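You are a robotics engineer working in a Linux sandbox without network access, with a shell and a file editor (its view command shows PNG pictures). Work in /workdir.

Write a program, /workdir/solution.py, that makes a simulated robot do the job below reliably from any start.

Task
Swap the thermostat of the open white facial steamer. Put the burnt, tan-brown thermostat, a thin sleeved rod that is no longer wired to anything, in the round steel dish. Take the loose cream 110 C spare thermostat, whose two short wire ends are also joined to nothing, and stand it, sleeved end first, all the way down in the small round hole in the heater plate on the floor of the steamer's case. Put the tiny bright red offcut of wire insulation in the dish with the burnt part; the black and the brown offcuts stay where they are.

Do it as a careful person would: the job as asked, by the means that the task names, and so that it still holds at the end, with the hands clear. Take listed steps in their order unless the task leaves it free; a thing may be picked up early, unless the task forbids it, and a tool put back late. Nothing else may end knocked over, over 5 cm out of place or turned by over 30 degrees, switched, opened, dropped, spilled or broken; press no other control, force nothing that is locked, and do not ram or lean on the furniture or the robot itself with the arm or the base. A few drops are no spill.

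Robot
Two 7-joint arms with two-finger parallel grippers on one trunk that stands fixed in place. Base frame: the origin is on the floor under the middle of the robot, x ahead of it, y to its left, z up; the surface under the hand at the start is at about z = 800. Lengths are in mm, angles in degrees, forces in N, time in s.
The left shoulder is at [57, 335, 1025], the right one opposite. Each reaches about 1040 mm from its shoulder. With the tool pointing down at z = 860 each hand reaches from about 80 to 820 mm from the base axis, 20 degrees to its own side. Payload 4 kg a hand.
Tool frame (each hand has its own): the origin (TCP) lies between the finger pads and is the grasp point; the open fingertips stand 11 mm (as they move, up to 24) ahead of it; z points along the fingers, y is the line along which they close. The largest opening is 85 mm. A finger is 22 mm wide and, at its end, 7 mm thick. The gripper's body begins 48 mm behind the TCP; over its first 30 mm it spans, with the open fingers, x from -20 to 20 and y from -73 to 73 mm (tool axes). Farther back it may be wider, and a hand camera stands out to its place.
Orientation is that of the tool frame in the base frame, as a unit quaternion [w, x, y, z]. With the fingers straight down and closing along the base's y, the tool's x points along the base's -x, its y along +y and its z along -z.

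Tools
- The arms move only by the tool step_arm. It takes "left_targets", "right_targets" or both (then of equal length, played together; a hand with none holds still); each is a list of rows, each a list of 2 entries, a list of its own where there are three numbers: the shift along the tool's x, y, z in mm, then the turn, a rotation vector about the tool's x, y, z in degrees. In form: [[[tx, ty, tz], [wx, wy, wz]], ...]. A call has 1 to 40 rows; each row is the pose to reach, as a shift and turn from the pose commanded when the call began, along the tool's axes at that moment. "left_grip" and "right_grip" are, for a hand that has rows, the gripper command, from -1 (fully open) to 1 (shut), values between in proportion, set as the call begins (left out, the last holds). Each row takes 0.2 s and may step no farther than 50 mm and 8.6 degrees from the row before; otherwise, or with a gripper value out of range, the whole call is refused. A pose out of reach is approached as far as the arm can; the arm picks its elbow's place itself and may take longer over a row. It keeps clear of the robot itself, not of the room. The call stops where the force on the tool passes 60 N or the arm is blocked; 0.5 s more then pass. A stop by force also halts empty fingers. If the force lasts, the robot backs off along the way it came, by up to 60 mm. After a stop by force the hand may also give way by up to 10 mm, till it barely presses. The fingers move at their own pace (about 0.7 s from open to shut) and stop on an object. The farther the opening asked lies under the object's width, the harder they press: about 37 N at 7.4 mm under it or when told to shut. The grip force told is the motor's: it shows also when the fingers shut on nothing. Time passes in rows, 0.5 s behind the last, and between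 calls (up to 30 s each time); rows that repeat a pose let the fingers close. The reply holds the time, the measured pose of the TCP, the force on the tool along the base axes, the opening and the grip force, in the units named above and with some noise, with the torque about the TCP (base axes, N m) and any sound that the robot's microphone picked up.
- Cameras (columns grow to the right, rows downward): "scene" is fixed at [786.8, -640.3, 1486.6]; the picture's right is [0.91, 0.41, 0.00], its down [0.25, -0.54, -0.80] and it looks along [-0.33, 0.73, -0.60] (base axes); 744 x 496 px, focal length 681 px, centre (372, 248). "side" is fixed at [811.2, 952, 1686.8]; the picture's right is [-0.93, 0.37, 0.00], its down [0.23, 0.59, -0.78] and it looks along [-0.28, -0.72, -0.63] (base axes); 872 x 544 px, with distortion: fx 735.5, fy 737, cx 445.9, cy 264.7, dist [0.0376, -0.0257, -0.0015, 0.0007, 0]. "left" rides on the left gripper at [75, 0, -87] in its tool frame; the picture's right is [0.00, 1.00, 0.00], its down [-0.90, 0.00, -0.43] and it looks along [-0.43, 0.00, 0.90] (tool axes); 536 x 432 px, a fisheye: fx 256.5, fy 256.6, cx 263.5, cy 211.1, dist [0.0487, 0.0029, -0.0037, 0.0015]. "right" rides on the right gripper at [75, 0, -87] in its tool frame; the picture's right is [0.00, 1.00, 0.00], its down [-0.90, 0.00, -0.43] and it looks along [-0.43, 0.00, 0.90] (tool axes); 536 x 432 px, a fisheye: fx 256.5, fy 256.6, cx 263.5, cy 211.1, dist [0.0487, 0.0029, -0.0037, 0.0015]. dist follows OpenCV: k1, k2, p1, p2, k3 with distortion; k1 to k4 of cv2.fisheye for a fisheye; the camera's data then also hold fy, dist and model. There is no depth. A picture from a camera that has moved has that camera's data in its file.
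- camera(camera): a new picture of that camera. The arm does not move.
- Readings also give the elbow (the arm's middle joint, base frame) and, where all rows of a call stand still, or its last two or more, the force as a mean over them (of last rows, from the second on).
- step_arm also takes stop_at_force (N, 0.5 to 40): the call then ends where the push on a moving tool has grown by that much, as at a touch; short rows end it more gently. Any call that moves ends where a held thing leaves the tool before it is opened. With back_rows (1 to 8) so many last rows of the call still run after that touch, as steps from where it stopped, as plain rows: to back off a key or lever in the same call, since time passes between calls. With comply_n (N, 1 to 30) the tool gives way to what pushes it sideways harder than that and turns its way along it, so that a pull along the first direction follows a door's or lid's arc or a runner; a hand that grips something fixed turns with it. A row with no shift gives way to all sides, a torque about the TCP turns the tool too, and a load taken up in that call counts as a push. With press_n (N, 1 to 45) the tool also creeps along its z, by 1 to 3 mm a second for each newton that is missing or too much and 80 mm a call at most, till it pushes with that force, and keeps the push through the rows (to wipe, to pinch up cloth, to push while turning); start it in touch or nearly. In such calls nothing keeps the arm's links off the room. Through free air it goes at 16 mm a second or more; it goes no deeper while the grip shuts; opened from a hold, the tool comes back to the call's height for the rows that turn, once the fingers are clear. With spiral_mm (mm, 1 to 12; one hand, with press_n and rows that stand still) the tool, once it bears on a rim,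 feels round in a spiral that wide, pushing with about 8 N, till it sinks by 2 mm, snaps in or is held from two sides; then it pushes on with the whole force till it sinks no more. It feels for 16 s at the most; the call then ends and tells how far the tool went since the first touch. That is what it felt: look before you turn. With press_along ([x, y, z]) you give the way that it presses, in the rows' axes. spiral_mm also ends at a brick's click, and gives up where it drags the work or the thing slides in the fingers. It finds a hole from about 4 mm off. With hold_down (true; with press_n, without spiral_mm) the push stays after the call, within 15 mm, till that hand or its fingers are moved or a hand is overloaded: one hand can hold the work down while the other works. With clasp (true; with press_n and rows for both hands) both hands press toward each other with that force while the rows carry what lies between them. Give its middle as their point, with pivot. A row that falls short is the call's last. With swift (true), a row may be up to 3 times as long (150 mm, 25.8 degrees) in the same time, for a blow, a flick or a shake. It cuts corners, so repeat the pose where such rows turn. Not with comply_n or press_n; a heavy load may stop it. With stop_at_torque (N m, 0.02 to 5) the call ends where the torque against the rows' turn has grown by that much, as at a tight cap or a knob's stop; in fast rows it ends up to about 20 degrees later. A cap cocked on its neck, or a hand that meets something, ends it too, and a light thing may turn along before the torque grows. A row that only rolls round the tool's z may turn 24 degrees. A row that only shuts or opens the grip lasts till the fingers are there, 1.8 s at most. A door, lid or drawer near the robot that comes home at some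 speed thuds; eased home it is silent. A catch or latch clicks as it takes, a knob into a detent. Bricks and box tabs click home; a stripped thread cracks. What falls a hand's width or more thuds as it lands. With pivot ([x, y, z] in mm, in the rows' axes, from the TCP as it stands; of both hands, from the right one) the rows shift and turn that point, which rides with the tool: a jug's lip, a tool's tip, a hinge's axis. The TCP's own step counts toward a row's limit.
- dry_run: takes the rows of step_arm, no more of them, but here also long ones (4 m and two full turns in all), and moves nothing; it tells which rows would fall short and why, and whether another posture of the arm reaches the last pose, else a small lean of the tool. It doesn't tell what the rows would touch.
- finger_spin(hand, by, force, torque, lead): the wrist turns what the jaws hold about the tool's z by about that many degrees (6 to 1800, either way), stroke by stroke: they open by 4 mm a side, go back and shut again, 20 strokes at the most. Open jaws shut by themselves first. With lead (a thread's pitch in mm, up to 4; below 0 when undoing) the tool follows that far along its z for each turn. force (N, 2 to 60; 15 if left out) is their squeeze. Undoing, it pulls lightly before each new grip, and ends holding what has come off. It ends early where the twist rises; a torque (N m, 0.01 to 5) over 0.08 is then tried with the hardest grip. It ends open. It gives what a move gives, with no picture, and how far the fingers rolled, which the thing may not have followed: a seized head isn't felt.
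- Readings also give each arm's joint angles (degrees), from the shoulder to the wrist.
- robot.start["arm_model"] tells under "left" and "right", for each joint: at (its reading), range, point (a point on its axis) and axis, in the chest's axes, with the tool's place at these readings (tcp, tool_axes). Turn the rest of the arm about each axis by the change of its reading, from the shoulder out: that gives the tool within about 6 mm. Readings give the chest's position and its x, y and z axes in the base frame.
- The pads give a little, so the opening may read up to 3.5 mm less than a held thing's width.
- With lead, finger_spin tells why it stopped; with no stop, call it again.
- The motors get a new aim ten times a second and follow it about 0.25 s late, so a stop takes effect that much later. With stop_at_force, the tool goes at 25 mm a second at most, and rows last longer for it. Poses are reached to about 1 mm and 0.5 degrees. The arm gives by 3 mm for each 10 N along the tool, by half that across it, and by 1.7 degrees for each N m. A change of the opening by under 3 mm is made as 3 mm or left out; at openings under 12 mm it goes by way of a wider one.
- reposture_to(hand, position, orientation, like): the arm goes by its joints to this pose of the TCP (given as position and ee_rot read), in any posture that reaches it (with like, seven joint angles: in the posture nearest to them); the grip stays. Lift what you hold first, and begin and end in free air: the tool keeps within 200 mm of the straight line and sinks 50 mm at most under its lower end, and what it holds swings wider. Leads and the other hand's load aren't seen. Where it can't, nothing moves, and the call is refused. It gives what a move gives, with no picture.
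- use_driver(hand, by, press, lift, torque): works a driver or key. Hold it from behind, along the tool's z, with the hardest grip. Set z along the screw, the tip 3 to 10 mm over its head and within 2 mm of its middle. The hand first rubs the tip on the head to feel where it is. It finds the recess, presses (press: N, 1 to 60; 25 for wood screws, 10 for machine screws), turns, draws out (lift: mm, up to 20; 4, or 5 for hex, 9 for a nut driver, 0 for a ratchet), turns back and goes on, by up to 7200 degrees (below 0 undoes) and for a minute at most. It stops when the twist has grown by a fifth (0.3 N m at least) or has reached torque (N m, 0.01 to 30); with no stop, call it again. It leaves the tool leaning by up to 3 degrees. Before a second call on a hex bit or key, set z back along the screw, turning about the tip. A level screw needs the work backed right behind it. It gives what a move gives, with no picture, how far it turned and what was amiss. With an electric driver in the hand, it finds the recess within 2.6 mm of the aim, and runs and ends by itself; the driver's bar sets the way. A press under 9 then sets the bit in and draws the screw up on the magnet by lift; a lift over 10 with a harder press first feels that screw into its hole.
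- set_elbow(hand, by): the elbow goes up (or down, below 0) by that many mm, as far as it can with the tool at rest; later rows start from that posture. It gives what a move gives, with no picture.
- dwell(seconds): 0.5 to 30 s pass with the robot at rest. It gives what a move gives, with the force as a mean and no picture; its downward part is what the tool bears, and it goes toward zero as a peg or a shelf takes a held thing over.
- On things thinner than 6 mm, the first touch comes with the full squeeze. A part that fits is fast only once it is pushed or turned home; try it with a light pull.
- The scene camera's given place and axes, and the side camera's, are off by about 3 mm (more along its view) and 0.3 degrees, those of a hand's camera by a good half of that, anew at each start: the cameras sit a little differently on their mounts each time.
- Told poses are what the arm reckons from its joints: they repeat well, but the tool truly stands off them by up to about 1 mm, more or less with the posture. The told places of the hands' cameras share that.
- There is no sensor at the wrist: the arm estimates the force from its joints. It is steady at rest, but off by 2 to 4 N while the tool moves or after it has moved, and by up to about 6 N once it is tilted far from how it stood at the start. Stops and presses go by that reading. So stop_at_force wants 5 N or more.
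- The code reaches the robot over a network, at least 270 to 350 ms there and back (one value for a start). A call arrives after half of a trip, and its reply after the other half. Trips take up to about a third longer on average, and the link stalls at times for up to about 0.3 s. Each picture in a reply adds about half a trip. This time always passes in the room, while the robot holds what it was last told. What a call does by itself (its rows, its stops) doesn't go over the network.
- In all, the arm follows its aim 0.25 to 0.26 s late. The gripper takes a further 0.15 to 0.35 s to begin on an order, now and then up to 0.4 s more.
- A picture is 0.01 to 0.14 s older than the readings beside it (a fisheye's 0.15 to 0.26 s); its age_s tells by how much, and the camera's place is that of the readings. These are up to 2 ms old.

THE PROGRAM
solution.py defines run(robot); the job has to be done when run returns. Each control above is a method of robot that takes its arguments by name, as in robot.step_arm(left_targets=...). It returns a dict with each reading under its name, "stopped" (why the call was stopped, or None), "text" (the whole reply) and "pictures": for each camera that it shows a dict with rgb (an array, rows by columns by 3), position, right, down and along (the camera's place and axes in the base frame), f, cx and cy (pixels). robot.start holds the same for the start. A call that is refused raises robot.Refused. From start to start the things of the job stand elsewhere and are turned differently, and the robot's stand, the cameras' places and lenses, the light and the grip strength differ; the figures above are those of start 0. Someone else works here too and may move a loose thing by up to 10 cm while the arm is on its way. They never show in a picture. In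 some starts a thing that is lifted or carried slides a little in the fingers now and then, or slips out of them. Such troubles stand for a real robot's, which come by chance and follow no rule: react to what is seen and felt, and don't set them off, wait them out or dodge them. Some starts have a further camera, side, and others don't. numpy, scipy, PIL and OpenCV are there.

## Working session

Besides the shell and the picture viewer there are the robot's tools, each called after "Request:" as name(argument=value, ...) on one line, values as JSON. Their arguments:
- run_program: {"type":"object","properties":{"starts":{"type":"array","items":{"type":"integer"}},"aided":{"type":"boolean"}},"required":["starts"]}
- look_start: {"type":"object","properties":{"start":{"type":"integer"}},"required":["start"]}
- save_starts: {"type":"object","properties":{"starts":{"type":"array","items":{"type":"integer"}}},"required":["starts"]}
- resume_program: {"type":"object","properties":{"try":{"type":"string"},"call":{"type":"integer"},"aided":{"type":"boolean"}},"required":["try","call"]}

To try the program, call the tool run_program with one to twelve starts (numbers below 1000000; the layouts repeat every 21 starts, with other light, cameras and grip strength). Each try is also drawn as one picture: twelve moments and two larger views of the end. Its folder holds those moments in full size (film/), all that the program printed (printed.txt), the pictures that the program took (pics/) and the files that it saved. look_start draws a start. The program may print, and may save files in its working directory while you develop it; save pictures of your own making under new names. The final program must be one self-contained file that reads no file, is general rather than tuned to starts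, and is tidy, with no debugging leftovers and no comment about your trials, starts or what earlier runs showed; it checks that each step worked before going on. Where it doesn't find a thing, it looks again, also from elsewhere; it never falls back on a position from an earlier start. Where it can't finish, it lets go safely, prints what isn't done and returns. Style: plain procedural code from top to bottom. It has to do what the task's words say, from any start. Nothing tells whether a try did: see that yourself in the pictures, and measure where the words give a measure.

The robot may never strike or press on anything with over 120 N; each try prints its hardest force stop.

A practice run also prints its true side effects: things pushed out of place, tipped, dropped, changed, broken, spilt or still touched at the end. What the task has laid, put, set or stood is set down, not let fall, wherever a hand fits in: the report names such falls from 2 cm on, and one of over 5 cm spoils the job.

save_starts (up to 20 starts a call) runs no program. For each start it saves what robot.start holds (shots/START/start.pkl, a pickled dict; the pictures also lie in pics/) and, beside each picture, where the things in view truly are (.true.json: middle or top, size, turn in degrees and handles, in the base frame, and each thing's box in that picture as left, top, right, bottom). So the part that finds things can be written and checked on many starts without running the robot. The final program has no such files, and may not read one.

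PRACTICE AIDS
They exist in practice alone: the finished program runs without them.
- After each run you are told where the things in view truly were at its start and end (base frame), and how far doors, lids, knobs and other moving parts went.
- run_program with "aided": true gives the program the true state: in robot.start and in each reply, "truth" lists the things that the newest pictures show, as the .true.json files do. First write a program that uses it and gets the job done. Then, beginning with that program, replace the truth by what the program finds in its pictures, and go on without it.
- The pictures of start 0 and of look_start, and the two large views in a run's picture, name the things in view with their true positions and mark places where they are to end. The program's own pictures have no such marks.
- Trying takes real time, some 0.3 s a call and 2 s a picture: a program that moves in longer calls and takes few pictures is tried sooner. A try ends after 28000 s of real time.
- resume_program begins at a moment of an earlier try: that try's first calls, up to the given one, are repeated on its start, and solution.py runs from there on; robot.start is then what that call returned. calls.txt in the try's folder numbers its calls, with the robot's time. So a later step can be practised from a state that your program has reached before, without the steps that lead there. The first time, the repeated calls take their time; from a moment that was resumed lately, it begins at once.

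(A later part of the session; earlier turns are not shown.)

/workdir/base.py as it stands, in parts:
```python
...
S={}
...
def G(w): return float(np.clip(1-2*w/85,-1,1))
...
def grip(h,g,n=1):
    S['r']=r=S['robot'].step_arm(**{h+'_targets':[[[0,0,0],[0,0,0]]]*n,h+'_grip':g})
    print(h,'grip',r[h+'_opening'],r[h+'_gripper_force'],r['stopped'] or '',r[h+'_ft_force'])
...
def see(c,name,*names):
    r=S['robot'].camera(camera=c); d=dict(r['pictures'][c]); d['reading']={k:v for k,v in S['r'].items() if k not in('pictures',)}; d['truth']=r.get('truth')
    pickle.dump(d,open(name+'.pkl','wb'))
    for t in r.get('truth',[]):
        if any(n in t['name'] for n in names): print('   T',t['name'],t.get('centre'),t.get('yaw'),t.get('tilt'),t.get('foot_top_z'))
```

View /workdir/v/a.png

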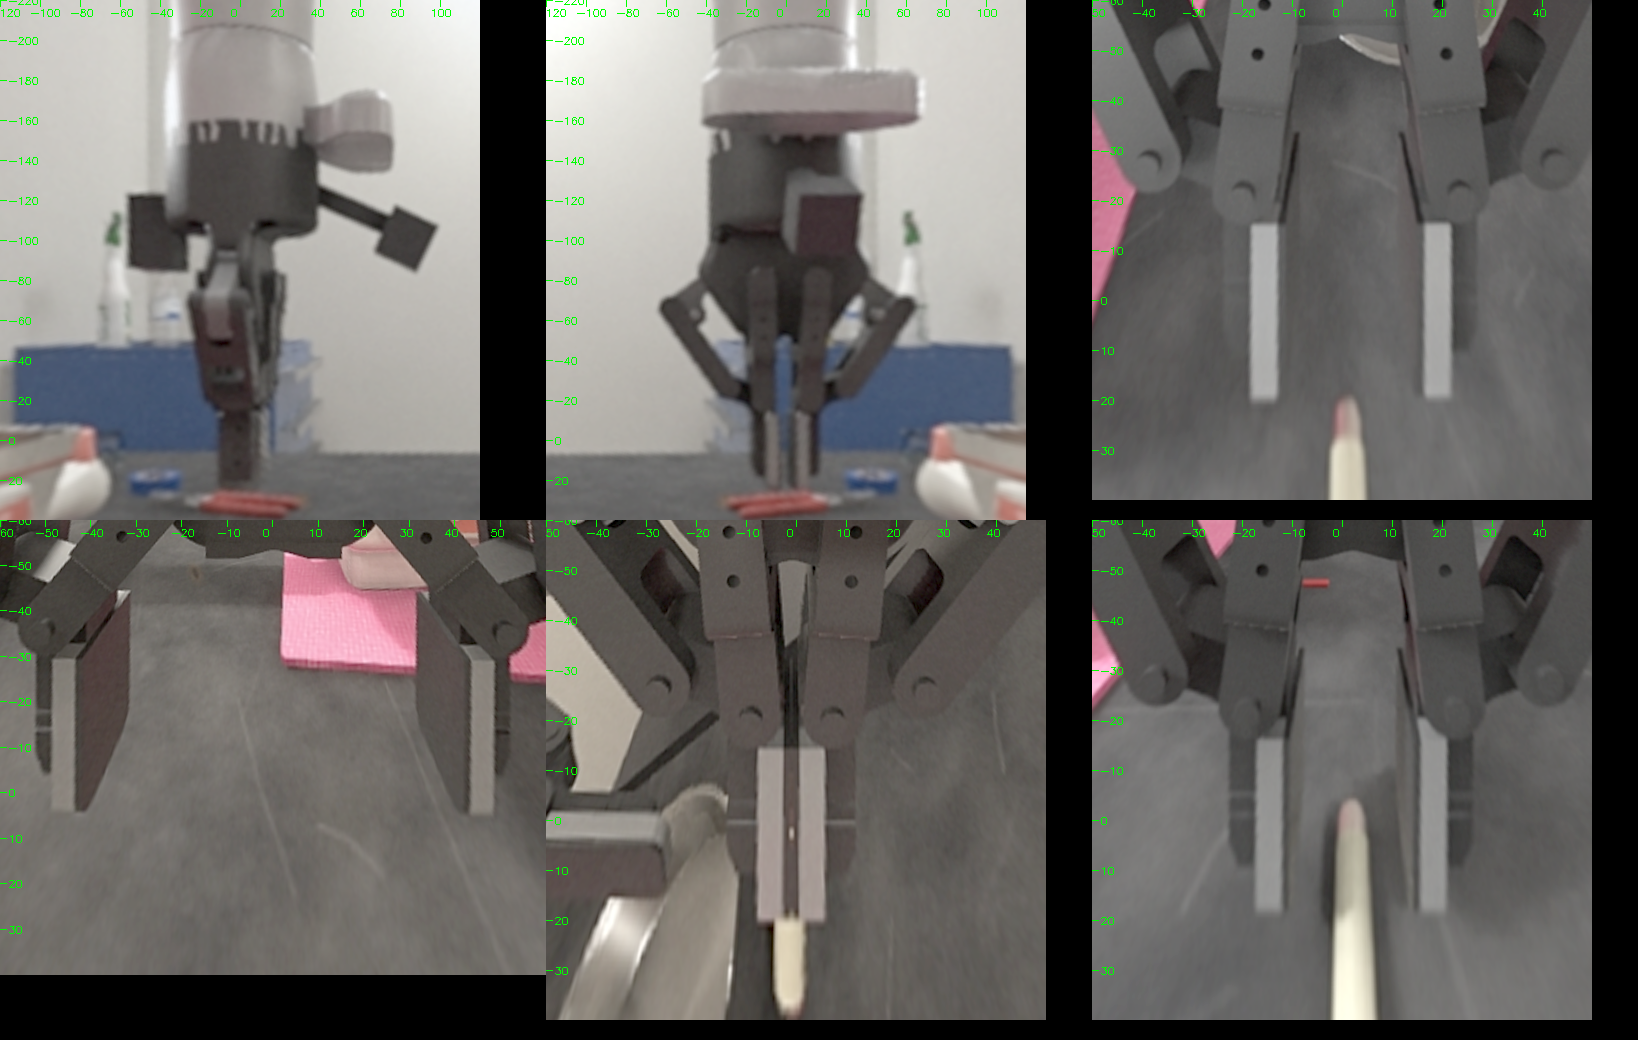

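```bash
cd /workdir
mkdir -p src; cat > src/a_head.py <<'E'
"""Swap the thermostat of the facial steamer.

Lengths are in mm, angles in degrees, places in the base frame.
"""
import cv2
import numpy as np
from scipy.optimize import minimize
from scipy.spatial.transform import Rotation

UP = np.array([0.0, 0.0, 1.0])
TABLE = 800.0

# The hand, in its tool frame.
FINGERTIP = 24.0
CAMERA_AT = np.array([75.0, 0.0, -87.0])
CAMERA_TILT = 25.55
JAWS_READY = 24.0
HAND_BULK = np.array(
    [(x, y, z) for z, xs, ys in (
        (22, (-11, 11), (-19, 0, 19)), (-15, (-14, 14), (-36, 0, 36)),
        (-42, (-20, 20), (-52, 0, 52)), (-68, (-20, 20), (-68, -34, 0, 34, 68)),
        (-86, (-56, -28, 66, 90), (-20, 20)), (-112, (-56, 98), (-20, 20)),
        (-140, (-40, 0, 40, 78), (-46, 0, 46)), (-190, (-45, 45), (-45, 45)),
        (-250, (-45, 45), (-45, 45)))
     for x in xs for y in ys], float)

# The steamer, in its own frame: x runs from the control panel to the far wall, y to the round end.
RIM_HALF = [(0, -109), (80, -109), (86, -107), (87.5, -101), (56.5, 70), (51, 84), (41, 96),
            (28, 104), (14, 108.5), (0, 110)]
RIM = np.array(RIM_HALF + [(-x, y) for x, y in RIM_HALF[-2:0:-1]], float)
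RIM_HEIGHT = 145.0
PANEL = np.array([(-110, -45), (-50, -45), (-50, 62), (-110, 62)], float)
NOZZLE = np.array([(-22, -290), (22, -290), (22, -105), (-22, -105)], float)
HOLE_AT = np.array([28.0, 17.0])
HOLE_HEIGHT, HOLE_DEPTH, HOLE_RADIUS = 52.0, 33.0, 5.0

DISH_RADIUS, DISH_HEIGHT = 74.0, 42.0

# A thermostat from its tip: metal cap, sleeve, two wire ends.
CAP, SLEEVE, WIRES, ROD_RADIUS = 6.5, 34.0, 21.5, 3.5
INSERT_LEAN = 15.0

state = {}


class Unfinished(Exception):
    """A step that could not be done."""


E
cat > src/b_move.py <<'E'
# ---------------------------------------------------------------- geometry

def unit(v):
    return np.asarray(v, float) / np.linalg.norm(v)


def level(azimuth):
    """The level unit vector with this azimuth."""
    return np.array([np.cos(np.radians(azimuth)), np.sin(np.radians(azimuth)), 0.0])


def azimuth_of(v):
    return float(np.degrees(np.arctan2(v[1], v[0])))


def wrap(angle):
    return (angle + 180.0) % 360.0 - 180.0


def turn(vector):
    return Rotation.from_rotvec(vector, degrees=True).as_matrix()


def turn_between(a, b):
    """The rotation vector of the shortest turn from direction a to direction b."""
    axis = np.cross(a, b)
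    sine = np.linalg.norm(axis)
    return axis / max(sine, 1e-9) * np.degrees(np.arctan2(sine, np.dot(a, b)))


def frame(heading, lean=0.0, toward=None):
    """Tool axes: the camera's side faces `heading`, the fingers lean from plumb `toward`."""
    upright = np.column_stack([level(heading), level(heading - 90), -UP])
    return turn(lean * level((heading if toward is None else toward) - 90)) @ upright


def on_steamer(xy):
    """Base coordinates of points given in the steamer's frame."""
    x, y, yaw = state["steamer"]
    return np.asarray(xy, float) @ turn(yaw * UP)[:2, :2].T + (x, y)


# ---------------------------------------------------------------- reach and clearance

def measure_arms(start):
    chest, axes = np.array(start["chest position"]), np.array(start["chest axes"])
    for hand, model in start["arm_model"].items():
        joints = np.array(model["point"])
        state[hand].update(
            shoulder=chest + np.array([*joints[0, :2], joints[1, 2]]) @ axes,
            upper=np.linalg.norm(joints[3] - joints[1]),
            fore=np.linalg.norm(joints[5] - joints[3]),
            wrist=np.linalg.norm(np.array(model["tcp"]) - joints[5]),
            roll_sign=-1.0 if np.dot(model["axis"][6], model["tool_axes"][2]) > 0 else 1.0)


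def to_wrist(hand, position, axes):
    return position - state[hand]["wrist"] * axes[:, 2] - state[hand]["shoulder"]


def swing_and_heading(hand, position, axes, roll=0.0):
    """Splits tool axes into a lean and a heading, the latter unwound as the last joint is."""
    swing = turn_between(-UP, axes[:, 2])
    near = azimuth_of(to_wrist(hand, position, axes)) + roll
    return swing, near + wrap(azimuth_of(turn(-swing) @ axes[:, 0]) - near)


def reaches(hand, position, axes):
    """Whether the arm holds this pose with all its joints well off their ends."""
    upper, fore = state[hand]["upper"], state[hand]["fore"]
    span = to_wrist(hand, position, axes)
    length, bearing = np.linalg.norm(span), azimuth_of(span)
    if not 275 < length < upper + fore - 8:
        return False
    slope = np.arcsin(span[2] / length) - np.arccos(
        (fore ** 2 + length ** 2 - upper ** 2) / (2 * fore * length))
    forearm = np.cos(slope) * level(bearing) + np.sin(slope) * UP
    heading = swing_and_heading(hand, position, axes)[1]
    return forearm @ axes[:, 2] > np.cos(np.radians(110)) and abs(heading - bearing) < 140


def outside(points, outline):
    """How far each point lies outside a convex outline, seen from above."""
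    edges = np.roll(outline, -1, 0) - outline
    normals = edges[:, ::-1] * (1, -1) / np.linalg.norm(edges, axis=1)[:, None]
    return (points[:, :2] @ normals.T - (outline * normals).sum(1)).max(1)


def clearance(position, axes, with_dish=True):
    """The least gap between the hand and the steamer or the dish."""
    points = position + HAND_BULK @ axes.T
    height = points[:, 2] - TABLE
    gaps = [np.full(len(points), 100.0)]
    if "steamer" in state:
        taper = np.clip(RIM_HEIGHT - 15 - height, 0, 100) * 0.15
        gaps += [np.maximum(outside(points, on_steamer(RIM)) + taper, height - RIM_HEIGHT),
                 np.maximum(outside(points, on_steamer(PANEL)), np.abs(height - 88) - 36),
                 np.maximum(outside(points, on_steamer(NOZZLE)), np.abs(height - 85) - 45)]
    if with_dish and "dish" in state:
        radius = np.linalg.norm(points[:, :2] - state["dish"], axis=1)
        gaps.append(np.maximum(radius - DISH_RADIUS, height - DISH_HEIGHT))
    return np.min(gaps)


def leaned_to_reach(hand, position, axes):
    """The given axes, leaned along the arm by as little as brings the position within reach."""
    across = level(azimuth_of(position - state[hand]["shoulder"]) - 90)
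    for lean in sorted(range(-30, 56, 3), key=abs):
        if reaches(hand, position, turn(lean * across) @ axes):
            return turn(lean * across) @ axes
    return None


# ---------------------------------------------------------------- moving

def pose(hand):
    w, x, y, z = state["reading"][hand + "_ee_rot"]
    return (np.array(state["reading"][hand + "_position"], float),
            Rotation.from_quat([x, y, z, w]).as_matrix())


def opening(hand):
    return state["reading"][hand + "_opening"]


def command(**arguments):
    """One step_arm call; tells whether it ran to its end."""
    state["reading"] = state["robot"].step_arm(**arguments)
    return not state["reading"]["stopped"]


def grip_value(width):
    return float(np.clip(1 - 2 * width / 85, -1, 1))


def set_jaws(hand, width):
    command(**{hand + "_targets": [[[0, 0, 0], [0, 0, 0]]], hand + "_grip": grip_value(width)})


def line(hand, start, goal, step=42.0, roll=0.0):
    """Evenly spaced poses after start up to goal, turning the way that the wrist can."""
    swing0, heading0 = swing_and_heading(hand, *start, roll)
    swing1, heading1 = swing_and_heading(hand, *goal)
    angle = np.linalg.norm(swing1 - swing0) + abs(heading1 - heading0)
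    count = int(np.ceil(max(np.linalg.norm(goal[0] - start[0]) / step, angle / 7.8, 1)))
    return [(start[0] + t * (goal[0] - start[0]),
             turn(swing0 + t * (swing1 - swing0)) @ frame(heading0 + t * (heading1 - heading0)))
            for t in np.arange(1, count + 1) / count]


def path(hand, goals, step=42.0):
    """The poses from where the hand is through all goals."""
    start, poses = pose(hand), []
    roll = state[hand]["roll_sign"] * state["reading"][hand + "_joint angles"][6]
    for goal in goals:
        poses += line(hand, start, goal, step, roll)
        start, roll = goal, 0.0
    return poses


def play(paths, jaws=None, touch=None):
    """Runs a path for one hand or for both; tells whether nothing stopped it."""
    count = max(len(poses) for poses in paths.values()) + 1
    chunk = int(np.ceil(count / np.ceil(count / 21)))
    for first in range(0, count, chunk):
        arguments = {} if touch is None else {"stop_at_force": touch}
        for hand, poses in paths.items():
            position, axes = pose(hand)
            padded = poses + poses[-1:] * (count - len(poses))
            arguments[hand + "_targets"] = [
                [(axes.T @ (p - position)).tolist(),
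                 Rotation.from_matrix(axes.T @ r).as_rotvec(degrees=True).tolist()]
                for p, r in padded[first:first + chunk]]
            if jaws is not None:
                arguments[hand + "_grip"] = grip_value(jaws)
        if not command(**arguments):
            return False
    return True


def arrived(hand, position, axes):
    now, now_axes = pose(hand)
    return (np.linalg.norm(now - position) < 4
            and Rotation.from_matrix(now_axes.T @ axes).magnitude() < np.radians(3))


def move(hand, position, axes, step=42.0, jaws=None, touch=None):
    """Moves straight to a pose; tells whether the hand got there."""
    done = play({hand: path(hand, [(position, axes)], step)}, jaws, touch)
    return done and arrived(hand, position, axes)


def raised(hand, position, axes, height):
    """The pose above this one with the fingertips at least that high over the table."""
    above = np.array([*position[:2], max(position[2], TABLE + height + FINGERTIP)])
    leaned = leaned_to_reach(hand, above, axes)
    return above, axes if leaned is None else leaned


def route(hand, position, axes):
    """The lowest way to a pose that passes over the clutter and clears steamer and dish."""
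    ends = min(clearance(*pose(hand)), clearance(position, axes))
    for height in (62, 100, 140, 175, 215):
        lifted, over = raised(hand, *pose(hand), height), raised(hand, position, axes, height)
        goals = [lifted] if lifted[0][2] > pose(hand)[0][2] + 2 else []
        goals += [over] if over[0][2] > position[2] + 2 else []
        goals.append((position, axes))
        if min(clearance(*p) for p in path(hand, goals, 15)) > min(18, ends - 3):
            break
    return path(hand, goals)


def make_room(hand, position, axes):
    """Sends the other hand home if it is near the way of this one."""
    other = "left" if hand == "right" else "right"
    near, near_axes = pose(other)
    body = np.array([near - d * near_axes[:, 2] for d in (0, 150, 300)])
    for p, r in path(hand, [(position, axes)]):
        if min(np.linalg.norm(body - (p - d * r[:, 2]), axis=1).min() for d in (0, 150, 300)) < 260:
            play({other: route(other, *home(other))})
            return


def travel(hand, position, axes, jaws=None):
    """Goes to a pose by a free way; tells whether the hand got there."""
    make_room(hand, position, axes)
    return play({hand: route(hand, position, axes)}, jaws) and arrived(hand, position, axes)


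def home(hand):
    side = np.sign(state[hand]["shoulder"][1])
    return np.array([470.0, 500.0 * side, TABLE + 260]), frame(0)


E
cat > src/c_cam.py <<'E'
# ---------------------------------------------------------------- cameras

def prepared(picture, camera):
    """A picture with its axes as a matrix; a hand's picture also gets the tool's pose."""
    view = dict(picture, name=camera, position=np.array(picture["position"], float),
                axes=np.array([picture["right"], picture["down"], picture["along"]], float))
    if camera in ("left", "right"):
        sine, cosine = np.sin(np.radians(CAMERA_TILT)), np.cos(np.radians(CAMERA_TILT))
        tool = view["axes"].T @ np.array([[0, 1, 0], [-cosine, 0, -sine], [-sine, 0, cosine]])
        view.update(tool=tool, tcp=view["position"] - tool @ CAMERA_AT, jaws=opening(camera))
        view["position"] = view["position"] + tool @ state[camera]["mount"]
    return view


def look(camera):
    return prepared(state["robot"].camera(camera=camera)["pictures"][camera], camera)


def project(view, points):
    """Pixels of points; those behind the camera fall outside the picture."""
    x, y, z = np.moveaxis((points - view["position"]) @ view["axes"].T, -1, 0)
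    if view.get("model") == "fisheye":
        radius = np.hypot(x, y) + 1e-9
        angle = np.arctan2(radius, z)
        scale = angle * np.polyval([*view["dist"][::-1], 1], np.minimum(angle, 1.4) ** 2) / radius
        x, y = x * scale, y * scale
    else:
        x, y = x / np.maximum(z, 1), y / np.maximum(z, 1)
        if "dist" in view:
            k1, k2, p1, p2, k3 = view["dist"]
            r2 = np.minimum(x * x + y * y, 1.0)
            gain = np.polyval([k3, k2, k1, 1], r2)
            x, y = (x * gain + 2 * p1 * x * y + p2 * (r2 + 2 * x * x),
                    y * gain + p1 * (r2 + 2 * y * y) + 2 * p2 * x * y)
    return np.stack([view["cx"] + view["f"] * x, view["cy"] + view.get("fy", view["f"]) * y], -1)


def view_pose(hand, target, distance, heading=None):
    """A pose in reach from which the hand's camera looks down at the target."""
    bearing = azimuth_of(target - state[hand]["shoulder"])
    for extra in range(0, 241, 30):
        for lean in (CAMERA_TILT, 15, 35, 5, 45, -5, 55):
            axes = frame(bearing if heading is None else heading, lean)
            sight = frame(bearing if heading is None else heading, lean - CAMERA_TILT)[:, 2]
            position = target - (distance + extra) * sight - axes @ CAMERA_AT
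            if reaches(hand, position, axes) and clearance(position, axes) > 14:
                return position, axes
    return None


E
cat > src/dev.py <<'E'


# ================= development wrapper =================
import pickle as _pk, traceback as _tb
_run=run
TRUTH={}
LOG=[]
class _Proxy:
    def __init__(s,r): s.r=r; s.start=r.start; s.Refused=r.Refused; s.n=0; s.note(r.start)
    def note(s,r):
        for t in r.get('truth') or []:
            o=TRUTH.get(t['name'])
            TRUTH[t['name']]=t
    def __getattr__(s,k):
        f=getattr(s.r,k)
        def g(**a):
            who='<'.join(x.name for x in _tb.extract_stack()[-2::-1] if x.name not in('command','play','g','run','_run','<module>'))[:70]
            r=f(**a); s.n+=1; s.note(r)
            if k=='camera':
                c=a['camera']; d=dict(r['pictures'][c]); rgb=d.pop('rgb')
                LOG.append(dict(n=s.n,camera=c,pic=d,who=who,truth=r.get('truth'),known=dict(TRUTH),reading={x:y for x,y in state['reading'].items() if x not in('pictures','truth','arm_model')},tag=state.get('tag')))
                print(f'[{s.n}] cam {c} {who}')
            else:
                hs=[h for h in('left','right') if h+'_targets' in a] or [a.get('hand','right')]
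                ex=[l[:150] for l in r['text'].split('\n') if not any(l.startswith(x) for x in('time','left_','right_','chest','left joints allow','right joints allow'))]
                print(f"[{s.n}] t={r.get('time')} {who}",*[f"{h[0].upper()}{r.get(h+'_position')} o={r.get(h+'_opening')} F={r.get(h+'_ft_force')}" for h in hs],ex or '')
            return r
        return g
def run(robot):
    try: _run(_Proxy(robot))
    finally:
        _pk.dump(dict(log=LOG,start={k:v for k,v in robot.start.items()}),open('log.pkl','wb'))
E
cat > src/collect.py <<'E'
def true_rod(name):
    t=TRUTH[name]; return np.array(t['centre'],float), level(t['yaw']+90)
def grasp_axes(hand,point,headings):
    for lean in (0,4,8,12,16,20,25):
        for h in headings:
            for sg in (1,-1):
                R=frame(h,sg*lean); p=point-R[:,2]*FINGERTIP
                if reaches(hand,p,R) and reaches(hand,p+15*UP,R) and clearance(p,R)>5: return R
def peek(hand,target,dist,tag,heading=None,jaws=None):
    v=view_pose(hand,np.array(target,float),dist,heading)
    if v is None: print('no view',tag); return
    travel(hand,*v,jaws=jaws); state['tag']=tag; return look(hand)
def pick(hand,name,off,both):
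    for attempt in range(3):
        c,w=true_rod(name)
        point=c+w*off; az=azimuth_of(w)
        R=grasp_axes(hand,point,[az,az+180] if both else [az+180])
        p=point-R[:,2]*FINGERTIP
        travel(hand,*raised(hand,p,R,62),jaws=JAWS_READY); state['tag']='hover '+name; look(hand)
        c2,w2=true_rod(name)
        if np.linalg.norm(c2-c)>2: print('MOVED',name,c,c2,TRUTH[name]['yaw']); continue
        move(hand,p+UP*12,R); state['tag']='low '+name; look(hand)
        c2,w2=true_rod(name)
        if np.linalg.norm(c2-c)>2: print('MOVED late',name,c,c2,TRUTH[name]['yaw']); continue
        move(hand,p-UP*10,R,step=2,touch=6)
        move(hand,pose(hand)[0]+UP*0.9,R); set_jaws(hand,0)
        p,R=pose(hand)
        move(hand,*raised(hand,p,R,62)); state['tag']='held '+name; look(hand)
        if opening(hand)>1: return R,R.T@(c-p),R.T@w
def show(hand,name):
    t=TRUTH[name]; p,R=pose(hand); print('   in hand',name,(R.T@(np.array(t['centre'])-p)).round(1),t['yaw'],t['tilt'])
def place(hand,name,R,side):
    d=np.array(TRUTH['steel parts dish']['centre'],float); d[2]=TABLE+10
    lean=np.degrees(np.arcsin(R[2,0])); show(hand,name)
    for h in (0,30,-30,60,-60,90,-90):
        R=frame(h,lean); p=d+level(h+90)*20*side-R[:,2]*FINGERTIP
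        if reaches(hand,p,R) and reaches(hand,p+60*UP,R): break
    travel(hand,p+UP*70,R); state['tag']='over dish '+name; look(hand); show(hand,name)
    d2=np.array(TRUTH['steel parts dish']['centre'],float); d2[2]=d[2]
    if np.linalg.norm(d2-d)>2: print('MOVED dish',d,d2); p=p+d2-d; state['dish']=d2[:2]; travel(hand,p+UP*70,R)
    move(hand,p+UP*4,R); move(hand,p-UP*12,R,step=2,touch=6); set_jaws(hand,JAWS_READY)
    move(hand,p+UP*70,R); state['tag']='placed '+name; look(hand)
    peek(hand,d2,230,'dish after '+name)
def run(robot):
    state.update(robot=robot,reading=robot.start,left={'mount':np.zeros(3)},right={'mount':np.zeros(3)})
    measure_arms(robot.start)
    play({'left':path('left',[(np.array([580,250,1090.]),frame(0,25))]),'right':path('right',[(np.array([580,-180,1090.]),frame(0,25))])})
    state['tag']='survey'; look('left'); look('right')
    k=TRUTH['heat knob']['centre']; state['steamer']=(k[0]+100,k[1]+17,0); state['dish']=np.array(TRUTH['steel parts dish']['centre'][:2])
    hole=np.array([*on_steamer(HOLE_AT),852])
    peek('left',[*on_steamer([65,447]),800],200,'decoy',jaws=JAWS_READY)
    for o in ((15,-35),(30,5),(15,40)):
        R=frame(0,CAMERA_TILT); travel('right',hole+[*o,245]-R@CAMERA_AT,R,jaws=JAWS_READY); state['tag']='hole'; look('right')
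    peek('right',[*on_steamer([-200,-50]),800],260,'near')
    R,c,w=pick('left','burnt thermostat',10,True); place('left','burnt thermostat',R,1)
    R,c,w=pick('left','spare thermostat',18,False); show('left','spare thermostat')
    D=unit([0,1,-1]); RL=np.column_stack([-D,np.cross(unit([0,-1,-1]),-D),unit([0,-1,-1])])
    RL=RL@turn(turn_between(w,[-1,0,0])); T=np.array([440,-60,900.]); tipL=c+w*31
    travel('left',T-RL@tipL,RL); state['tag']='offer'; look('left'); show('left','spare thermostat')
    RR=turn(turn_between(-UP,D))@frame(0,INSERT_LEAN); pR=T-D*52-RR[:,2]*FINGERTIP
    play({'right':route('right',pR-D*120,RR)},jaws=JAWS_READY)
    move('right',pR-D*35,RR); state['tag']='before pass'; look('right')
    move('right',pR,RR,step=5,touch=8); set_jaws('right',0); set_jaws('left',JAWS_READY)
    pL,RL=pose('left'); pR,RR=pose('right'); tipR=RR.T@(pL+RL@tipL-pR)
    move('left',pL-RL[:,2]*30+D*15,RL); state['tag']='passed'; look('left'); show('right','spare thermostat'); look('right')
    print('expect',tipR-31*RR.T@D)
    move('left',pL-RL[:,2]*130+D*40,RL); play({'left':route('left',*home('left'))})
    R=frame(10,28); travel('right',hole+[10,4,112]-R@tipR,R)
    R=frame(10,INSERT_LEAN); move('right',hole+[4,3,50]-R@tipR,R); state['tag']='aim'; look('right'); show('right','spare thermostat')
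    move('right',hole+[9,5,40]-R@tipR,R); move('right',hole+[9,5,12]-R@tipR,R,step=8); 
    move('right',hole+[-9,6,10]-R@tipR,R,step=8); state['tag']='aim2'; look('right'); show('right','spare thermostat')
    move('right',hole+[0,0,5]-R@tipR,R,step=8); state['tag']='aim3'; look('right')
    move('right',hole+[0,0,-36]-R@tipR,R,step=1.5,touch=6); state['tag']='in'; look('right'); show('right','spare thermostat'); print(TRUTH['red wire splice'])
    set_jaws('right',12); move('right',pose('right')[0]+UP*50,R,step=8)
    for o in ((15,-35),(30,5),(15,40)):
        R=frame(0,CAMERA_TILT); move('right',hole+[*o,245]-R@CAMERA_AT,R); state['tag']='seated'; look('right')
    print(TRUTH['spare thermostat'],TRUTH['red wire splice'])
    if 'insulation offcut' not in TRUTH: peek('left',[*on_steamer([-200,0]),800],200,'x')
    R,c,w=pick('left','insulation offcut',0,True); place('left','insulation offcut',R,-1)
E
cat src/a_head.py src/b_move.py src/c_cam.py src/collect.py src/dev.py > solution.py; python3 -c "import solution"
```

```text
(no output)
```

Request:
run_program(starts=[1], aided=true)

```text
start 1: the program crashed; ended at 157 s after 103 calls; force stops 0; side effects: none; picture: runs/007_start1/film.png
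truly, at the start (base frame, mm): burnt thermostat middle [769.0, 220.0, 809.0], turned -90.0 degrees; steel parts dish middle [356.0, 29.0, 821.0], turned 142.0 degrees; spare thermostat middle [480.0, -181.0, 804.0], turned 0.0 degrees; heater hole top [723.0, -40.0, 819.0], turned -90.0 degrees; heat knob middle [595.0, -74.0, 889.0], turned to 35.0 degrees (shut -35.0, open 35.0); white switch lead middle [655.0, 13.0, 900.0]; steamer power switch middle [592.0, -19.0, 884.0], turned to -25.0 degrees (shut -25.0, open 25.0); white lamp lead middle [669.0, 26.0, 881.0]; insulating tape middle [700.0, 285.0, 814.0], turned 50.0 degrees; steamer cord middle [593.0, 441.0, 807.0]; brown wire middle [669.0, 5.0, 851.0]; blue wire middle [711.0, 14.0, 871.0]; red wire middle [696.0, -10.0, 884.0]; blackened fuse middle [670.0, 420.0, 803.0], turned -11.0 degrees; insulating tape middle [755.0, 145.0, 814.0], turned -70.0 degrees; wired thermostat middle [646.0, -82.0, 844.0], turned 177.0 degrees
truly, at the end (base frame, mm): burnt thermostat middle [346.0, 49.0, 818.0], turned -90.0 degrees; steel parts dish middle [356.0, 29.0, 821.0], turned 142.0 degrees; spare thermostat middle [731.0, -33.0, 861.0], turned -90.0 degrees; heater hole top [722.0, -40.0, 819.0], turned -90.0 degrees; insulation offcut middle [501.0, -56.0, 802.0], turned -90.0 degrees; heat knob middle [594.0, -74.0, 889.0], turned to 35.0 degrees (shut -35.0, open 35.0); steamer power switch middle [590.0, -19.0, 884.0], turned to -25.0 degrees (shut -25.0, open 25.0); wired thermostat middle [644.0, -82.0, 844.0], turned 177.0 degrees; thermostat lead middle [647.0, -30.0, 842.0]; thermostat lead middle [662.0, -55.0, 861.0]; white switch lead middle [653.0, 12.0, 900.0]; brown wire splice middle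 [667.0, -35.0, 842.0], turned 16.0 degrees; brown wire middle [667.0, 4.0, 851.0]; white lamp lead middle [667.0, 26.0, 881.0]; facial steamer middle [693.0, -58.0, 875.0], turned -90.0 degrees; red wire middle [695.0, -10.0, 884.0]
truly, parts that move: heat knob turns from -35 (shut) to 35 (open) degrees: 35 at the start, 35 to 35 on the way, 35 at the end; steamer power switch turns from -25 (shut) to 25 (open) degrees: -25 at the start, -25 to -25 on the way, -25 at the end; steam nozzle turns from 0 (shut) to 90 (open) degrees: -0 at the start, -0 to -0 on the way, 0 at the end; breaker test button slides from 0 (shut) to 2 (open) mm: -0 at the start, -0 to -0 on the way, -0 at the end; outlet breaker turns from -25 (shut) to 25 (open) degrees: 25 at the start, 25 to 25 on the way, 25 at the end; arm set screw turns from 0 (shut) to 540 (open) degrees: 0 at the start, 0 to 0 on the way, 0 at the end; rear strap screw turns from 0 (shut) to 540 (open) degrees: 0 at the start, 0 to 0 on the way, 0 at the end; corner plate screw turns from 0 (shut) to 540 (open) degrees: 0 at the start, 0 to 0 on the way, 0 at the end
 883.6] o=0.0 F=[0.2, 0.6, -0.2] 
[85] cam left look<pick<_run_code<_run_module_as_main
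[86] t=135.3 travel<pick<_run_code<_run_module_as_main L[501.5, -50.7, 885.6] o=23.9 F=[0.7, 1.4, 0.4] 
[87] cam left look<pick<_run_code<_run_module_as_main
[88] t=137.2 move<pick<_run_code<_run_module_as_main L[500.9, -50.9, 838.7] o=23.9 F=[1.0, 0.8, -0.6] 
[89] cam left look<pick<_run_code<_run_module_as_main
[90] t=140.7 move<pick<_run_code<_run_module_as_main L[501.3, -51.1, 823.9] o=23.9 F=[1.0, 0.6, 2.2] ["stopped in row 11 (left hand): the force on the tool changed by as much as was asked; the commanded pose now lies on the row's line, as far along as t"]
[91] t=141.9 move<pick<_run_code<_run_module_as_main L[501.3, -51.3, 824.9] o=23.9 F=[0.5, 1.4, 1.0] 
[92] t=143.5 set_jaws<pick<_run_code<_run_module_as_main L[501.7, -51.3, 826.7] o=0.0 F=[0.7, 1.9, 3.7] 
[93] t=145.1 move<pick<_run_code<_run_module_as_main L[501.4, -51.0, 883.8] o=0.0 F=[0.1, 0.6, 0.3] 
[94] cam left look<pick<_run_code<_run_module_as_main
[95] t=147.0 travel<pick<_run_code<_run_module_as_main L[500.9, -54.0, 886.4] o=23.9 F=[0.6, 0.7, -0.5] 
[96] cam left look<pick<_run_code<_run_module_as_main
[97] t=148.9 move<pick<_run_code<_run_module_as_main L[501.3, -53.8, 837.5] o=23.9 F=[0.8, 0.7, 0.6] 
[98] cam left look<pick<_run_code<_run_module_as_main
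[99] t=152.2 move<pick<_run_code<_run_module_as_main L[500.7, -53.8, 823.9] o=23.9 F=[1.0, 0.5, 2.8] ["stopped in row 10 (left hand): the force on the tool changed by as much as was asked; the commanded pose now lies on the row's line, as far along as t"]
[100] t=153.4 move<pick<_run_code<_run_module_as_main L[500.8, -54.0, 824.8] o=23.9 F=[0.7, 0.2, 1.7] 
[101] t=155.1 set_jaws<pick<_run_code<_run_module_as_main L[501.1, -54.5, 826.6] o=0.0 F=[0.2, 0.2, 4.7] 
[102] t=156.6 move<pick<_run_code<_run_module_as_main L[501.2, -54.5, 883.9] o=0.0 F=[1.9, 0.3, 0.0] 
[103] cam left look<pick<_run_code<_run_module_as_main
Traceback (most recent call last):
  File "solution.py", line 442, in run
    try: _run(_Proxy(robot))
         ~~~~^^^^^^^^^^^^^^^
  File "solution.py", line 412, in run
    R,c,w=pick('left','insulation offcut',0,True); place('left','insulation offcut',R,-1)
    ^^^^^
TypeError: cannot unpack non-iterable NoneType object
```

```bash
cd /workdir; sed -i "s/'_run','<module>'/'_run','<module>','_run_code','_run_module_as_main'/" src/dev.py; sed 's/<_run_code<_run_module_as_main//; s/_run_code<_run_module_as_main//' runs/007_start1/printed.txt | grep -v " cam " | cut -c1-190 | head -68
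```

```text
[1] t=3.6  L[537.3, 240.2, 1074.2] o=85.3 F=[-0.2, -0.6, 0.7] R[509.5, -168.1, 1112.1] o=85.3 F=[-0.6, 0.0, 1.3] 
[2] t=7.2  L[580.6, 250.7, 1090.4] o=85.3 F=[1.9, 0.1, 0.4] R[578.9, -180.0, 1089.9] o=85.3 F=[0.6, 2.0, 3.2] 
[5] t=10.7 travel<peek L[729.7, 388.1, 889.0] o=24.4 F=[1.2, 0.1, 1.1] 
[7] t=13.3 travel R[708.0, -74.9, 986.4] o=24.4 F=[0.4, 1.2, 2.1] 
[9] t=15.2 travel R[722.9, -35.0, 986.2] o=24.4 F=[-0.4, -0.7, 3.7] 
[11] t=16.9 travel R[707.2, -0.2, 985.7] o=24.4 F=[1.7, 0.6, 2.2] 
[13] t=20.5 travel<peek R[467.2, -119.8, 950.3] o=24.4 F=[1.3, -0.1, 2.1] 
[15] t=23.4 travel<pick L[778.2, 219.6, 886.4] o=24.4 F=[0.9, 0.5, 0.3] 
[17] t=25.3 move<pick L[777.5, 220.6, 845.5] o=24.4 F=[-0.5, 1.0, 0.5] 
[19] t=29.2 move<pick L[777.4, 220.3, 829.6] o=24.4 F=[-0.5, 0.9, 1.0] ["stopped in row 13 (left hand): the force on the tool changed by as much as was asked; the commanded pose now lies on 
[20] t=30.4 move<pick L[777.3, 220.0, 829.5] o=24.4 F=[1.1, 0.4, 0.7] 
[21] t=32.0 set_jaws<pick L[777.2, 220.1, 830.5] o=6.7 F=[1.0, 0.7, 0.7] 
[22] t=34.2 move<pick L[778.1, 220.4, 884.0] o=6.7 F=[-0.7, 1.4, 0.7] 
   in hand burnt thermostat [-9.6  0.3 20.4] -90.0 90
[24] t=37.7 make_room<travel<place R[469.8, -500.7, 1060.4] o=24.4 F=[1.0, -0.9, 1.3] 
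[25] t=42.0 travel<place L[353.6, 50.0, 905.7] o=6.7 F=[1.1, 0.4, 0.1] 
   in hand burnt thermostat [-10.2  -0.1  21. ] -90.0 90
[27] t=43.9 move<place L[354.3, 49.0, 838.5] o=6.7 F=[0.5, 1.9, 4.8] 
[28] t=45.3 move<place L[354.3, 48.8, 838.6] o=6.7 F=[0.6, 0.9, 2.4] ["stopped in row 3 (left hand): the force on the tool changed by as much as was asked; the commanded pose now lies on the
[29] t=46.8 set_jaws<place L[354.3, 49.2, 838.7] o=23.9 F=[-0.1, -0.3, 0.7] 
[30] t=48.2 move<place L[353.7, 49.0, 903.9] o=23.9 F=[0.4, 0.1, -1.9] 
[32] t=51.5 travel<peek<place L[335.6, 50.1, 929.1] o=23.9 F=[0.8, 1.0, -0.6] 
[34] t=54.8 travel<pick L[478.6, -163.2, 886.1] o=23.9 F=[0.9, 1.2, -0.6] 
[36] t=56.7 move<pick L[480.2, -163.5, 839.7] o=23.9 F=[0.6, 1.4, 1.6] 
[38] t=60.6 move<pick L[480.7, -163.0, 823.8] o=23.9 F=[0.2, 0.1, 1.0] ["stopped in row 12 (left hand): the force on the tool changed by as much as was asked; the commanded pose now lies on 
[39] t=61.8 move<pick L[481.0, -163.0, 825.0] o=23.9 F=[1.1, -0.1, 0.4] 
[40] t=63.5 set_jaws<pick L[481.0, -163.0, 825.1] o=6.7 F=[1.2, 0.0, 0.0] 
[41] t=64.9 move<pick L[480.9, -162.8, 885.5] o=6.7 F=[0.3, 0.0, 0.5] 
   in hand spare thermostat [18.2  0.8 21.5] 0.0 90
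[43] t=67.6 travel L[440.6, -54.5, 923.9] o=6.7 F=[-0.1, 1.1, -0.8] 
   in hand spare thermostat [18.1 -0.4 22.2] 1.0 45
[45] t=70.8  R[433.5, -198.2, 1037.8] o=24.4 F=[0.4, 0.0, 1.1] 
[46] t=72.4 move R[433.8, -137.5, 977.6] o=24.4 F=[0.2, 0.1, 1.4] 
[48] t=75.3 move R[433.8, -112.9, 953.6] o=24.4 F=[2.2, 1.0, 2.6] 
[49] t=76.7 set_jaws R[434.0, -113.9, 952.9] o=1.3 F=[2.9, -1.2, 2.7] 
[50] t=79.2 set_jaws L[440.5, -53.1, 925.7] o=23.9 F=[-0.2, 1.4, 0.1] 
[51] t=80.4 move L[440.6, -22.6, 934.3] o=23.9 F=[0.0, 1.0, -0.7] 
   in hand spare thermostat [-4.4 -1.9 44. ] 0.0 45
expect [-5.86104278 -1.61318573 44.01953352]
[54] t=83.0 move L[440.1, 67.9, 989.2] o=23.9 F=[0.6, 1.5, -1.9] 
[55] t=87.6  L[471.9, 499.6, 1062.3] o=23.9 F=[0.8, 0.2, -0.7] 
[56] t=90.3 travel R[711.1, -40.7, 1036.5] o=1.3 F=[-0.2, 0.3, 4.6] 
[57] t=91.7 move R[721.4, -39.8, 976.6] o=1.3 F=[1.1, -0.2, 1.6] 
   in hand spare thermostat [-19.9   0.6  37.8] 10.0 36
[59] t=93.4 move R[726.6, -37.9, 967.6] o=1.3 F=[-0.8, 1.1, 2.7] 
[60] t=95.4 move R[728.7, -36.5, 945.7] o=1.3 F=[2.2, 1.4, 8.9] 
[61] t=97.1 move R[713.1, -38.4, 946.9] o=1.3 F=[8.1, 1.0, 18.9] 
   in hand spare thermostat [-13.4   1.2  36.6] 9.0 25
[63] t=99.2 move R[718.1, -39.7, 938.3] o=1.7 F=[8.0, 2.6, 23.8] 
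[65] t=101.8 move R[720.1, -39.4, 939.1] o=1.7 F=[1.2, 1.3, 4.4] ["stopped in row 7 (right hand): the force on the tool changed by as much as was asked; the commanded pose now lies on the ro
   in hand spare thermostat [-13.1   0.3  31.8] 11.0 40
{'name': 'red wire splice', 'centre': [704.0, -49.0, 882.0], 'size': [7.0, 4.0, 30.0], 'yaw': 105.0, 'tilt': 90, 'foot_top_z': [880.0, 884.0]}
[67] t=104.1 set_jaws R[720.1, -39.4, 939.3] o=12.0 F=[-0.2, 1.2, 1.5] 
[68] t=106.5 move R[719.1, -40.2, 986.8] o=12.0 F=[-0.3, 1.1, 1.5] 
[69] t=108.2 move R[708.4, -74.6, 986.8] o=12.0 F=[-0.3, 0.6, 2.9] 
[71] t=110.1 move R[722.9, -35.1, 985.8] o=12.0 F=[-0.4, -0.1, 1.9] 
[73] t=111.8 move R[707.8, 0.6, 985.7] o=12.0 F=[0.0, 0.5, 3.5] 
{'name': 'spare thermostat', 'centre': [731.0, -33.0, 861.0], 'size': [7.0, 7.0, 62.0], 'yaw': -90.0, 'tilt': 125, 'foot_top_z': [840.0, 881.0]} {'name': 'red wire splice', 'centre': [704.0,
[75] t=116.1 make_room<travel<pick R[470.0, -501.0, 1061.6] o=12.0 F=[0.6, 1.6, 1.4] 
[76] t=120.3 travel<pick L[486.8, 202.3, 966.3] o=23.9 F=[1.2, -0.1, 0.7] 
[77] t=123.5 travel<pick L[501.2, -50.2, 886.4] o=23.9 F=[0.3, 1.6, 0.9] 
[79] t=125.6 move<pick L[499.6, -49.5, 838.9] o=23.9 F=[-0.3, -0.8, 0.2] 
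[81] t=129.1 move<pick L[499.9, -50.6, 823.7] o=23.9 F=[-0.4, 0.7, 1.0] ["stopped in row 11 (left hand): the force on the tool changed by as much as was asked; the commanded pose now lies on
[82] t=130.3 move<pick L[499.8, -50.3, 824.7] o=23.9 F=[0.6, 0.7, 0.4] 
[83] t=131.9 set_jaws<pick L[500.1, -50.1, 826.9] o=0.0 F=[1.0, 0.8, 4.5] 
[84] t=133.3 move<pick L[499.7, -50.1, 883.6] o=0.0 F=[0.2, 0.6, -0.2] 
[86] t=135.3 travel<pick L[501.5, -50.7, 885.6] o=23.9 F=[0.7, 1.4, 0.4] 
[88] t=137.2 move<pick L[500.9, -50.9, 838.7] o=23.9 F=[1.0, 0.8, -0.6] 
```

```bash
cd /workdir
cat > body.py <<'E'
def run(robot):
    S['robot']=robot; S['r']=robot.start
    R=frame(0,0,0)
    def tr():
        r=robot.camera(camera='left')
        for t in r['truth']:
            if 'offcut' in t['name']: print('   T',t['centre'],t['yaw'],t['tilt'],t['foot_top_z']); return np.array(t['centre'],float)
    c=np.array([500,-50,802.])
    for name,dz,pn,g in (('touch',0,None,1),('press1.5',-1.5,None,1),('press3',-3,None,1),('pn6',0,6,1),('touch gentle',-1.5,None,G(2))):
        print('==',name)
        move('left',[c[0],c[1],836],R,grip=G(20)); move('left',[c[0],c[1],815],R,mm=2,stop_at_force=6); p,_=pose('left')
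        if dz: move('left',p+[0,0,dz],R)
        print(S['r']['left_position'],S['r']['left_ft_force'])
        if pn:
            S['r']=robot.step_arm(left_targets=[[[0,0,0],[0,0,0]]]*3,press_n=pn); print(S['r']['left_position'],S['r']['left_ft_force'])
        grip('left',g); print(S['r']['left_position'])
        move('left',[c[0],c[1],860],R); print('open',S['r']['left_opening']); see('left','o_'+name.replace(' ','_')); tr()
        move('left',[c[0],c[1],824.5],R,mm=10); grip('left',G(20)); move('left',[c[0],c[1],860],R); c=tr()
E
cat base.py body.py > solution.py
```

```text
(no output)
```

Request:
resume_program(try="007_start1", call=79, aided=true)

```text
start 1: the program ran to its end; ended at 180 s after 54 calls; force stops 0; side effects: none; picture: runs/008_start1/film.png
truly, at the start (base frame, mm): burnt thermostat middle [769.0, 220.0, 809.0], turned -90.0 degrees; steel parts dish middle [356.0, 29.0, 821.0], turned 142.0 degrees; spare thermostat middle [480.0, -181.0, 804.0], turned 0.0 degrees; heater hole top [723.0, -40.0, 819.0], turned -90.0 degrees; heat knob middle [595.0, -74.0, 889.0], turned to 35.0 degrees (shut -35.0, open 35.0); white switch lead middle [655.0, 13.0, 900.0]; steamer power switch middle [592.0, -19.0, 884.0], turned to -25.0 degrees (shut -25.0, open 25.0); white lamp lead middle [669.0, 26.0, 881.0]; insulating tape middle [700.0, 285.0, 814.0], turned 50.0 degrees; steamer cord middle [593.0, 441.0, 807.0]; brown wire middle [669.0, 5.0, 851.0]; blue wire middle [711.0, 14.0, 871.0]; red wire middle [696.0, -10.0, 884.0]; blackened fuse middle [670.0, 420.0, 803.0], turned -11.0 degrees; insulating tape middle [755.0, 145.0, 814.0], turned -70.0 degrees; wired thermostat middle [646.0, -82.0,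 844.0], turned 177.0 degrees
truly, at the end (base frame, mm): burnt thermostat middle [346.0, 49.0, 818.0], turned -90.0 degrees; steel parts dish middle [356.0, 29.0, 821.0], turned 142.0 degrees; spare thermostat middle [731.0, -33.0, 861.0], turned -90.0 degrees; heater hole top [722.0, -40.0, 819.0], turned -90.0 degrees; insulation offcut middle [500.0, -50.0, 802.0], turned -90.0 degrees; steamer power switch middle [590.0, -19.0, 884.0], turned to -25.0 degrees (shut -25.0, open 25.0); heat knob middle [594.0, -74.0, 889.0], turned to 35.0 degrees (shut -35.0, open 35.0); thermostat lead middle [647.0, -30.0, 842.0]; wired thermostat middle [644.0, -82.0, 844.0], turned 177.0 degrees; thermostat lead middle [662.0, -55.0, 861.0]; brown wire splice middle [667.0, -35.0, 842.0], turned 16.0 degrees; brown wire middle [667.0, 4.0, 851.0]; white switch lead middle [653.0, 12.0, 900.0]; facial steamer middle [693.0, -58.0, 875.0], turned -90.0 degrees; white lamp lead middle [667.0, 26.0, 881.0]; red wire middle [695.0, -10.0, 884.0]
truly, parts that move: heat knob turns from -35 (shut) to 35 (open) degrees: 35 at the start, 35 to 35 on the way, 35 at the end; steamer power switch turns from -25 (shut) to 25 (open) degrees: -25 at the start, -25 to -25 on the way, -25 at the end; steam nozzle turns from 0 (shut) to 90 (open) degrees: -0 at the start, -0 to -0 on the way, 0 at the end; breaker test button slides from 0 (shut) to 2 (open) mm: -0 at the start, -0 to -0 on the way, -0 at the end; outlet breaker turns from -25 (shut) to 25 (open) degrees: 25 at the start, 25 to 25 on the way, 25 at the end; fuse test button slides from 0 (shut) to 2 (open) mm: -0 at the start, -0 to -0 on the way, -0 at the end
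== touch
left [500. -50. 836.] err [0.2 0.9 1.2] 100.30 
left [500. -50. 815.] err [ 0.2  1.4 21.7] 99.98 
[500.2, -48.6, 836.7] [0.0, 0.4, 1.0]
left grip 0.0 16.9  [0.3, 0.2, 0.8]
[500.2, -48.5, 836.7]
left [500. -50. 860.] err [  0.2   1.5 -23.3] 99.98 
open 0.0
left [500. -50. 824.] err [ 0.2  1.5 12.2] 99.98 
left grip 19.9 0.1  [0.2, 0.4, 0.8]
left [500. -50. 860.] err [  0.2   1.5 -23.3] 99.98 
   T [500.0, -50.0, 802.0] -90.0 90 [800.0, 803.0]
== press1.5
left [500. -50. 836.] err [0.2 1.5 0.7] 99.98 
left [500. -50. 815.] err [ 0.2  1.5 21.7] 99.98 
left [500. -48. 835.] err [0.  0.  1.5] 99.98 
[500.2, -48.5, 836.7] [0.3, 0.2, 0.8]
left grip 0.0 16.9  [0.1, 0.3, 0.9]
[500.2, -48.5, 836.7]
left [500. -50. 860.] err [  0.2   1.5 -23.3] 99.98 
open 0.0
left [500. -50. 824.] err [ 0.2  1.5 12.2] 99.98 
left grip 19.9 0.2  [0.4, 0.7, 0.1]
left [500. -50. 860.] err [  0.1   1.4 -22.4] 99.98 
   T [500.0, -50.0, 802.0] -90.0 90 [800.0, 803.0]
== press3
left [500. -50. 836.] err [0.1 1.4 1.7] 99.98 
left [500. -50. 815.] err [ 0.1  1.4 22.7] 99.98 
left [500. -49. 835.] err [0. 0. 3.] 99.98 
[500.1, -48.6, 837.7] [0.5, 0.5, -0.1]
left grip 0.0 16.4  [0.4, 0.6, 0.1]
[500.1, -48.6, 837.7]
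left [500. -50. 860.] err [  0.1   1.4 -22.3] 99.98 
open 0.0
left [500. -50. 824.] err [ 0.1  1.4 13.2] 99.98 
left grip 19.9 0.1  [0.4, 0.7, 0.2]
left [500. -50. 860.] err [  0.1   1.4 -22.3] 99.98 
   T [500.0, -50.0, 802.0] -90.0 90 [800.0, 803.0]
== pn6
left [500. -50. 836.] err [0.1 1.4 1.7] 99.98 
left [500. -50. 815.] err [ 0.1  1.4 22.7] 99.98 
[500.1, -48.6, 837.7] [0.3, 0.5, 0.2]
[499.9, -48.7, 831.3] [-0.3, -0.6, 1.4]
left grip 0.0 16.8  [-0.4, -0.8, 1.3]
[499.9, -48.8, 831.4]
left [500. -50. 860.] err [ -0.1   1.2 -28.6] 99.98 
open 0.0
left [500. -50. 824.] err [-0.1  1.2  6.9] 99.98 
left grip 19.9 0.0  [-0.5, -0.6, 1.3]
left [500. -50. 860.] err [ -0.1   1.2 -28.6] 99.98 
   T [500.0, -50.0, 802.0] -90.0 90 [800.0, 803.0]
== touch gentle
left [500. -50. 836.] err [-0.1  1.3 -4.6] 99.98 
left [500. -50. 815.] err [-0.1  1.2 16.4] 99.98 
left [500. -49. 830.] err [0.  0.1 1.5] 99.98 
[499.9, -48.7, 831.4] [-0.3, -0.6, 1.4]
left grip 2.1 0.0  [-0.5, -0.7, 1.2]
[499.9, -48.8, 831.4]
left [500. -50. 860.] err [ -0.1   1.2 -28.6] 99.98 
open 2.1
left [500. -50. 824.] err [-0.1  1.2  6.9] 99.98 
left grip 19.9 0.0  [-0.3, -0.7, 1.3]
left [500. -50. 860.] err [ -0.1   1.2 -28.6] 99.98 
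   T [500.0, -50.0, 802.0] -90.0 90 [800.0, 803.0]
```

```bash
cd /workdir; sed -i 's/    R=frame(0,0,0)/    R=frame(0,0,180)/' body.py; cat >> body.py <<'E'
    print('== resync')
    move('left',[480,-50,950],R); move('left',[480,-50,950],frame(0,0,100)); extra()
    r=S['r']; S['r']=robot.reposture_to(hand='left',position=r['left_position'],orientation=r['left_ee_rot'],like=r['left_joint angles']); extra(); print(S['r']['time']-r['time'])
    move('left',[480,-50,980],frame(0,0,200)); extra()
E
cat base.py body.py > solution.py
```

```text
(no output)
```

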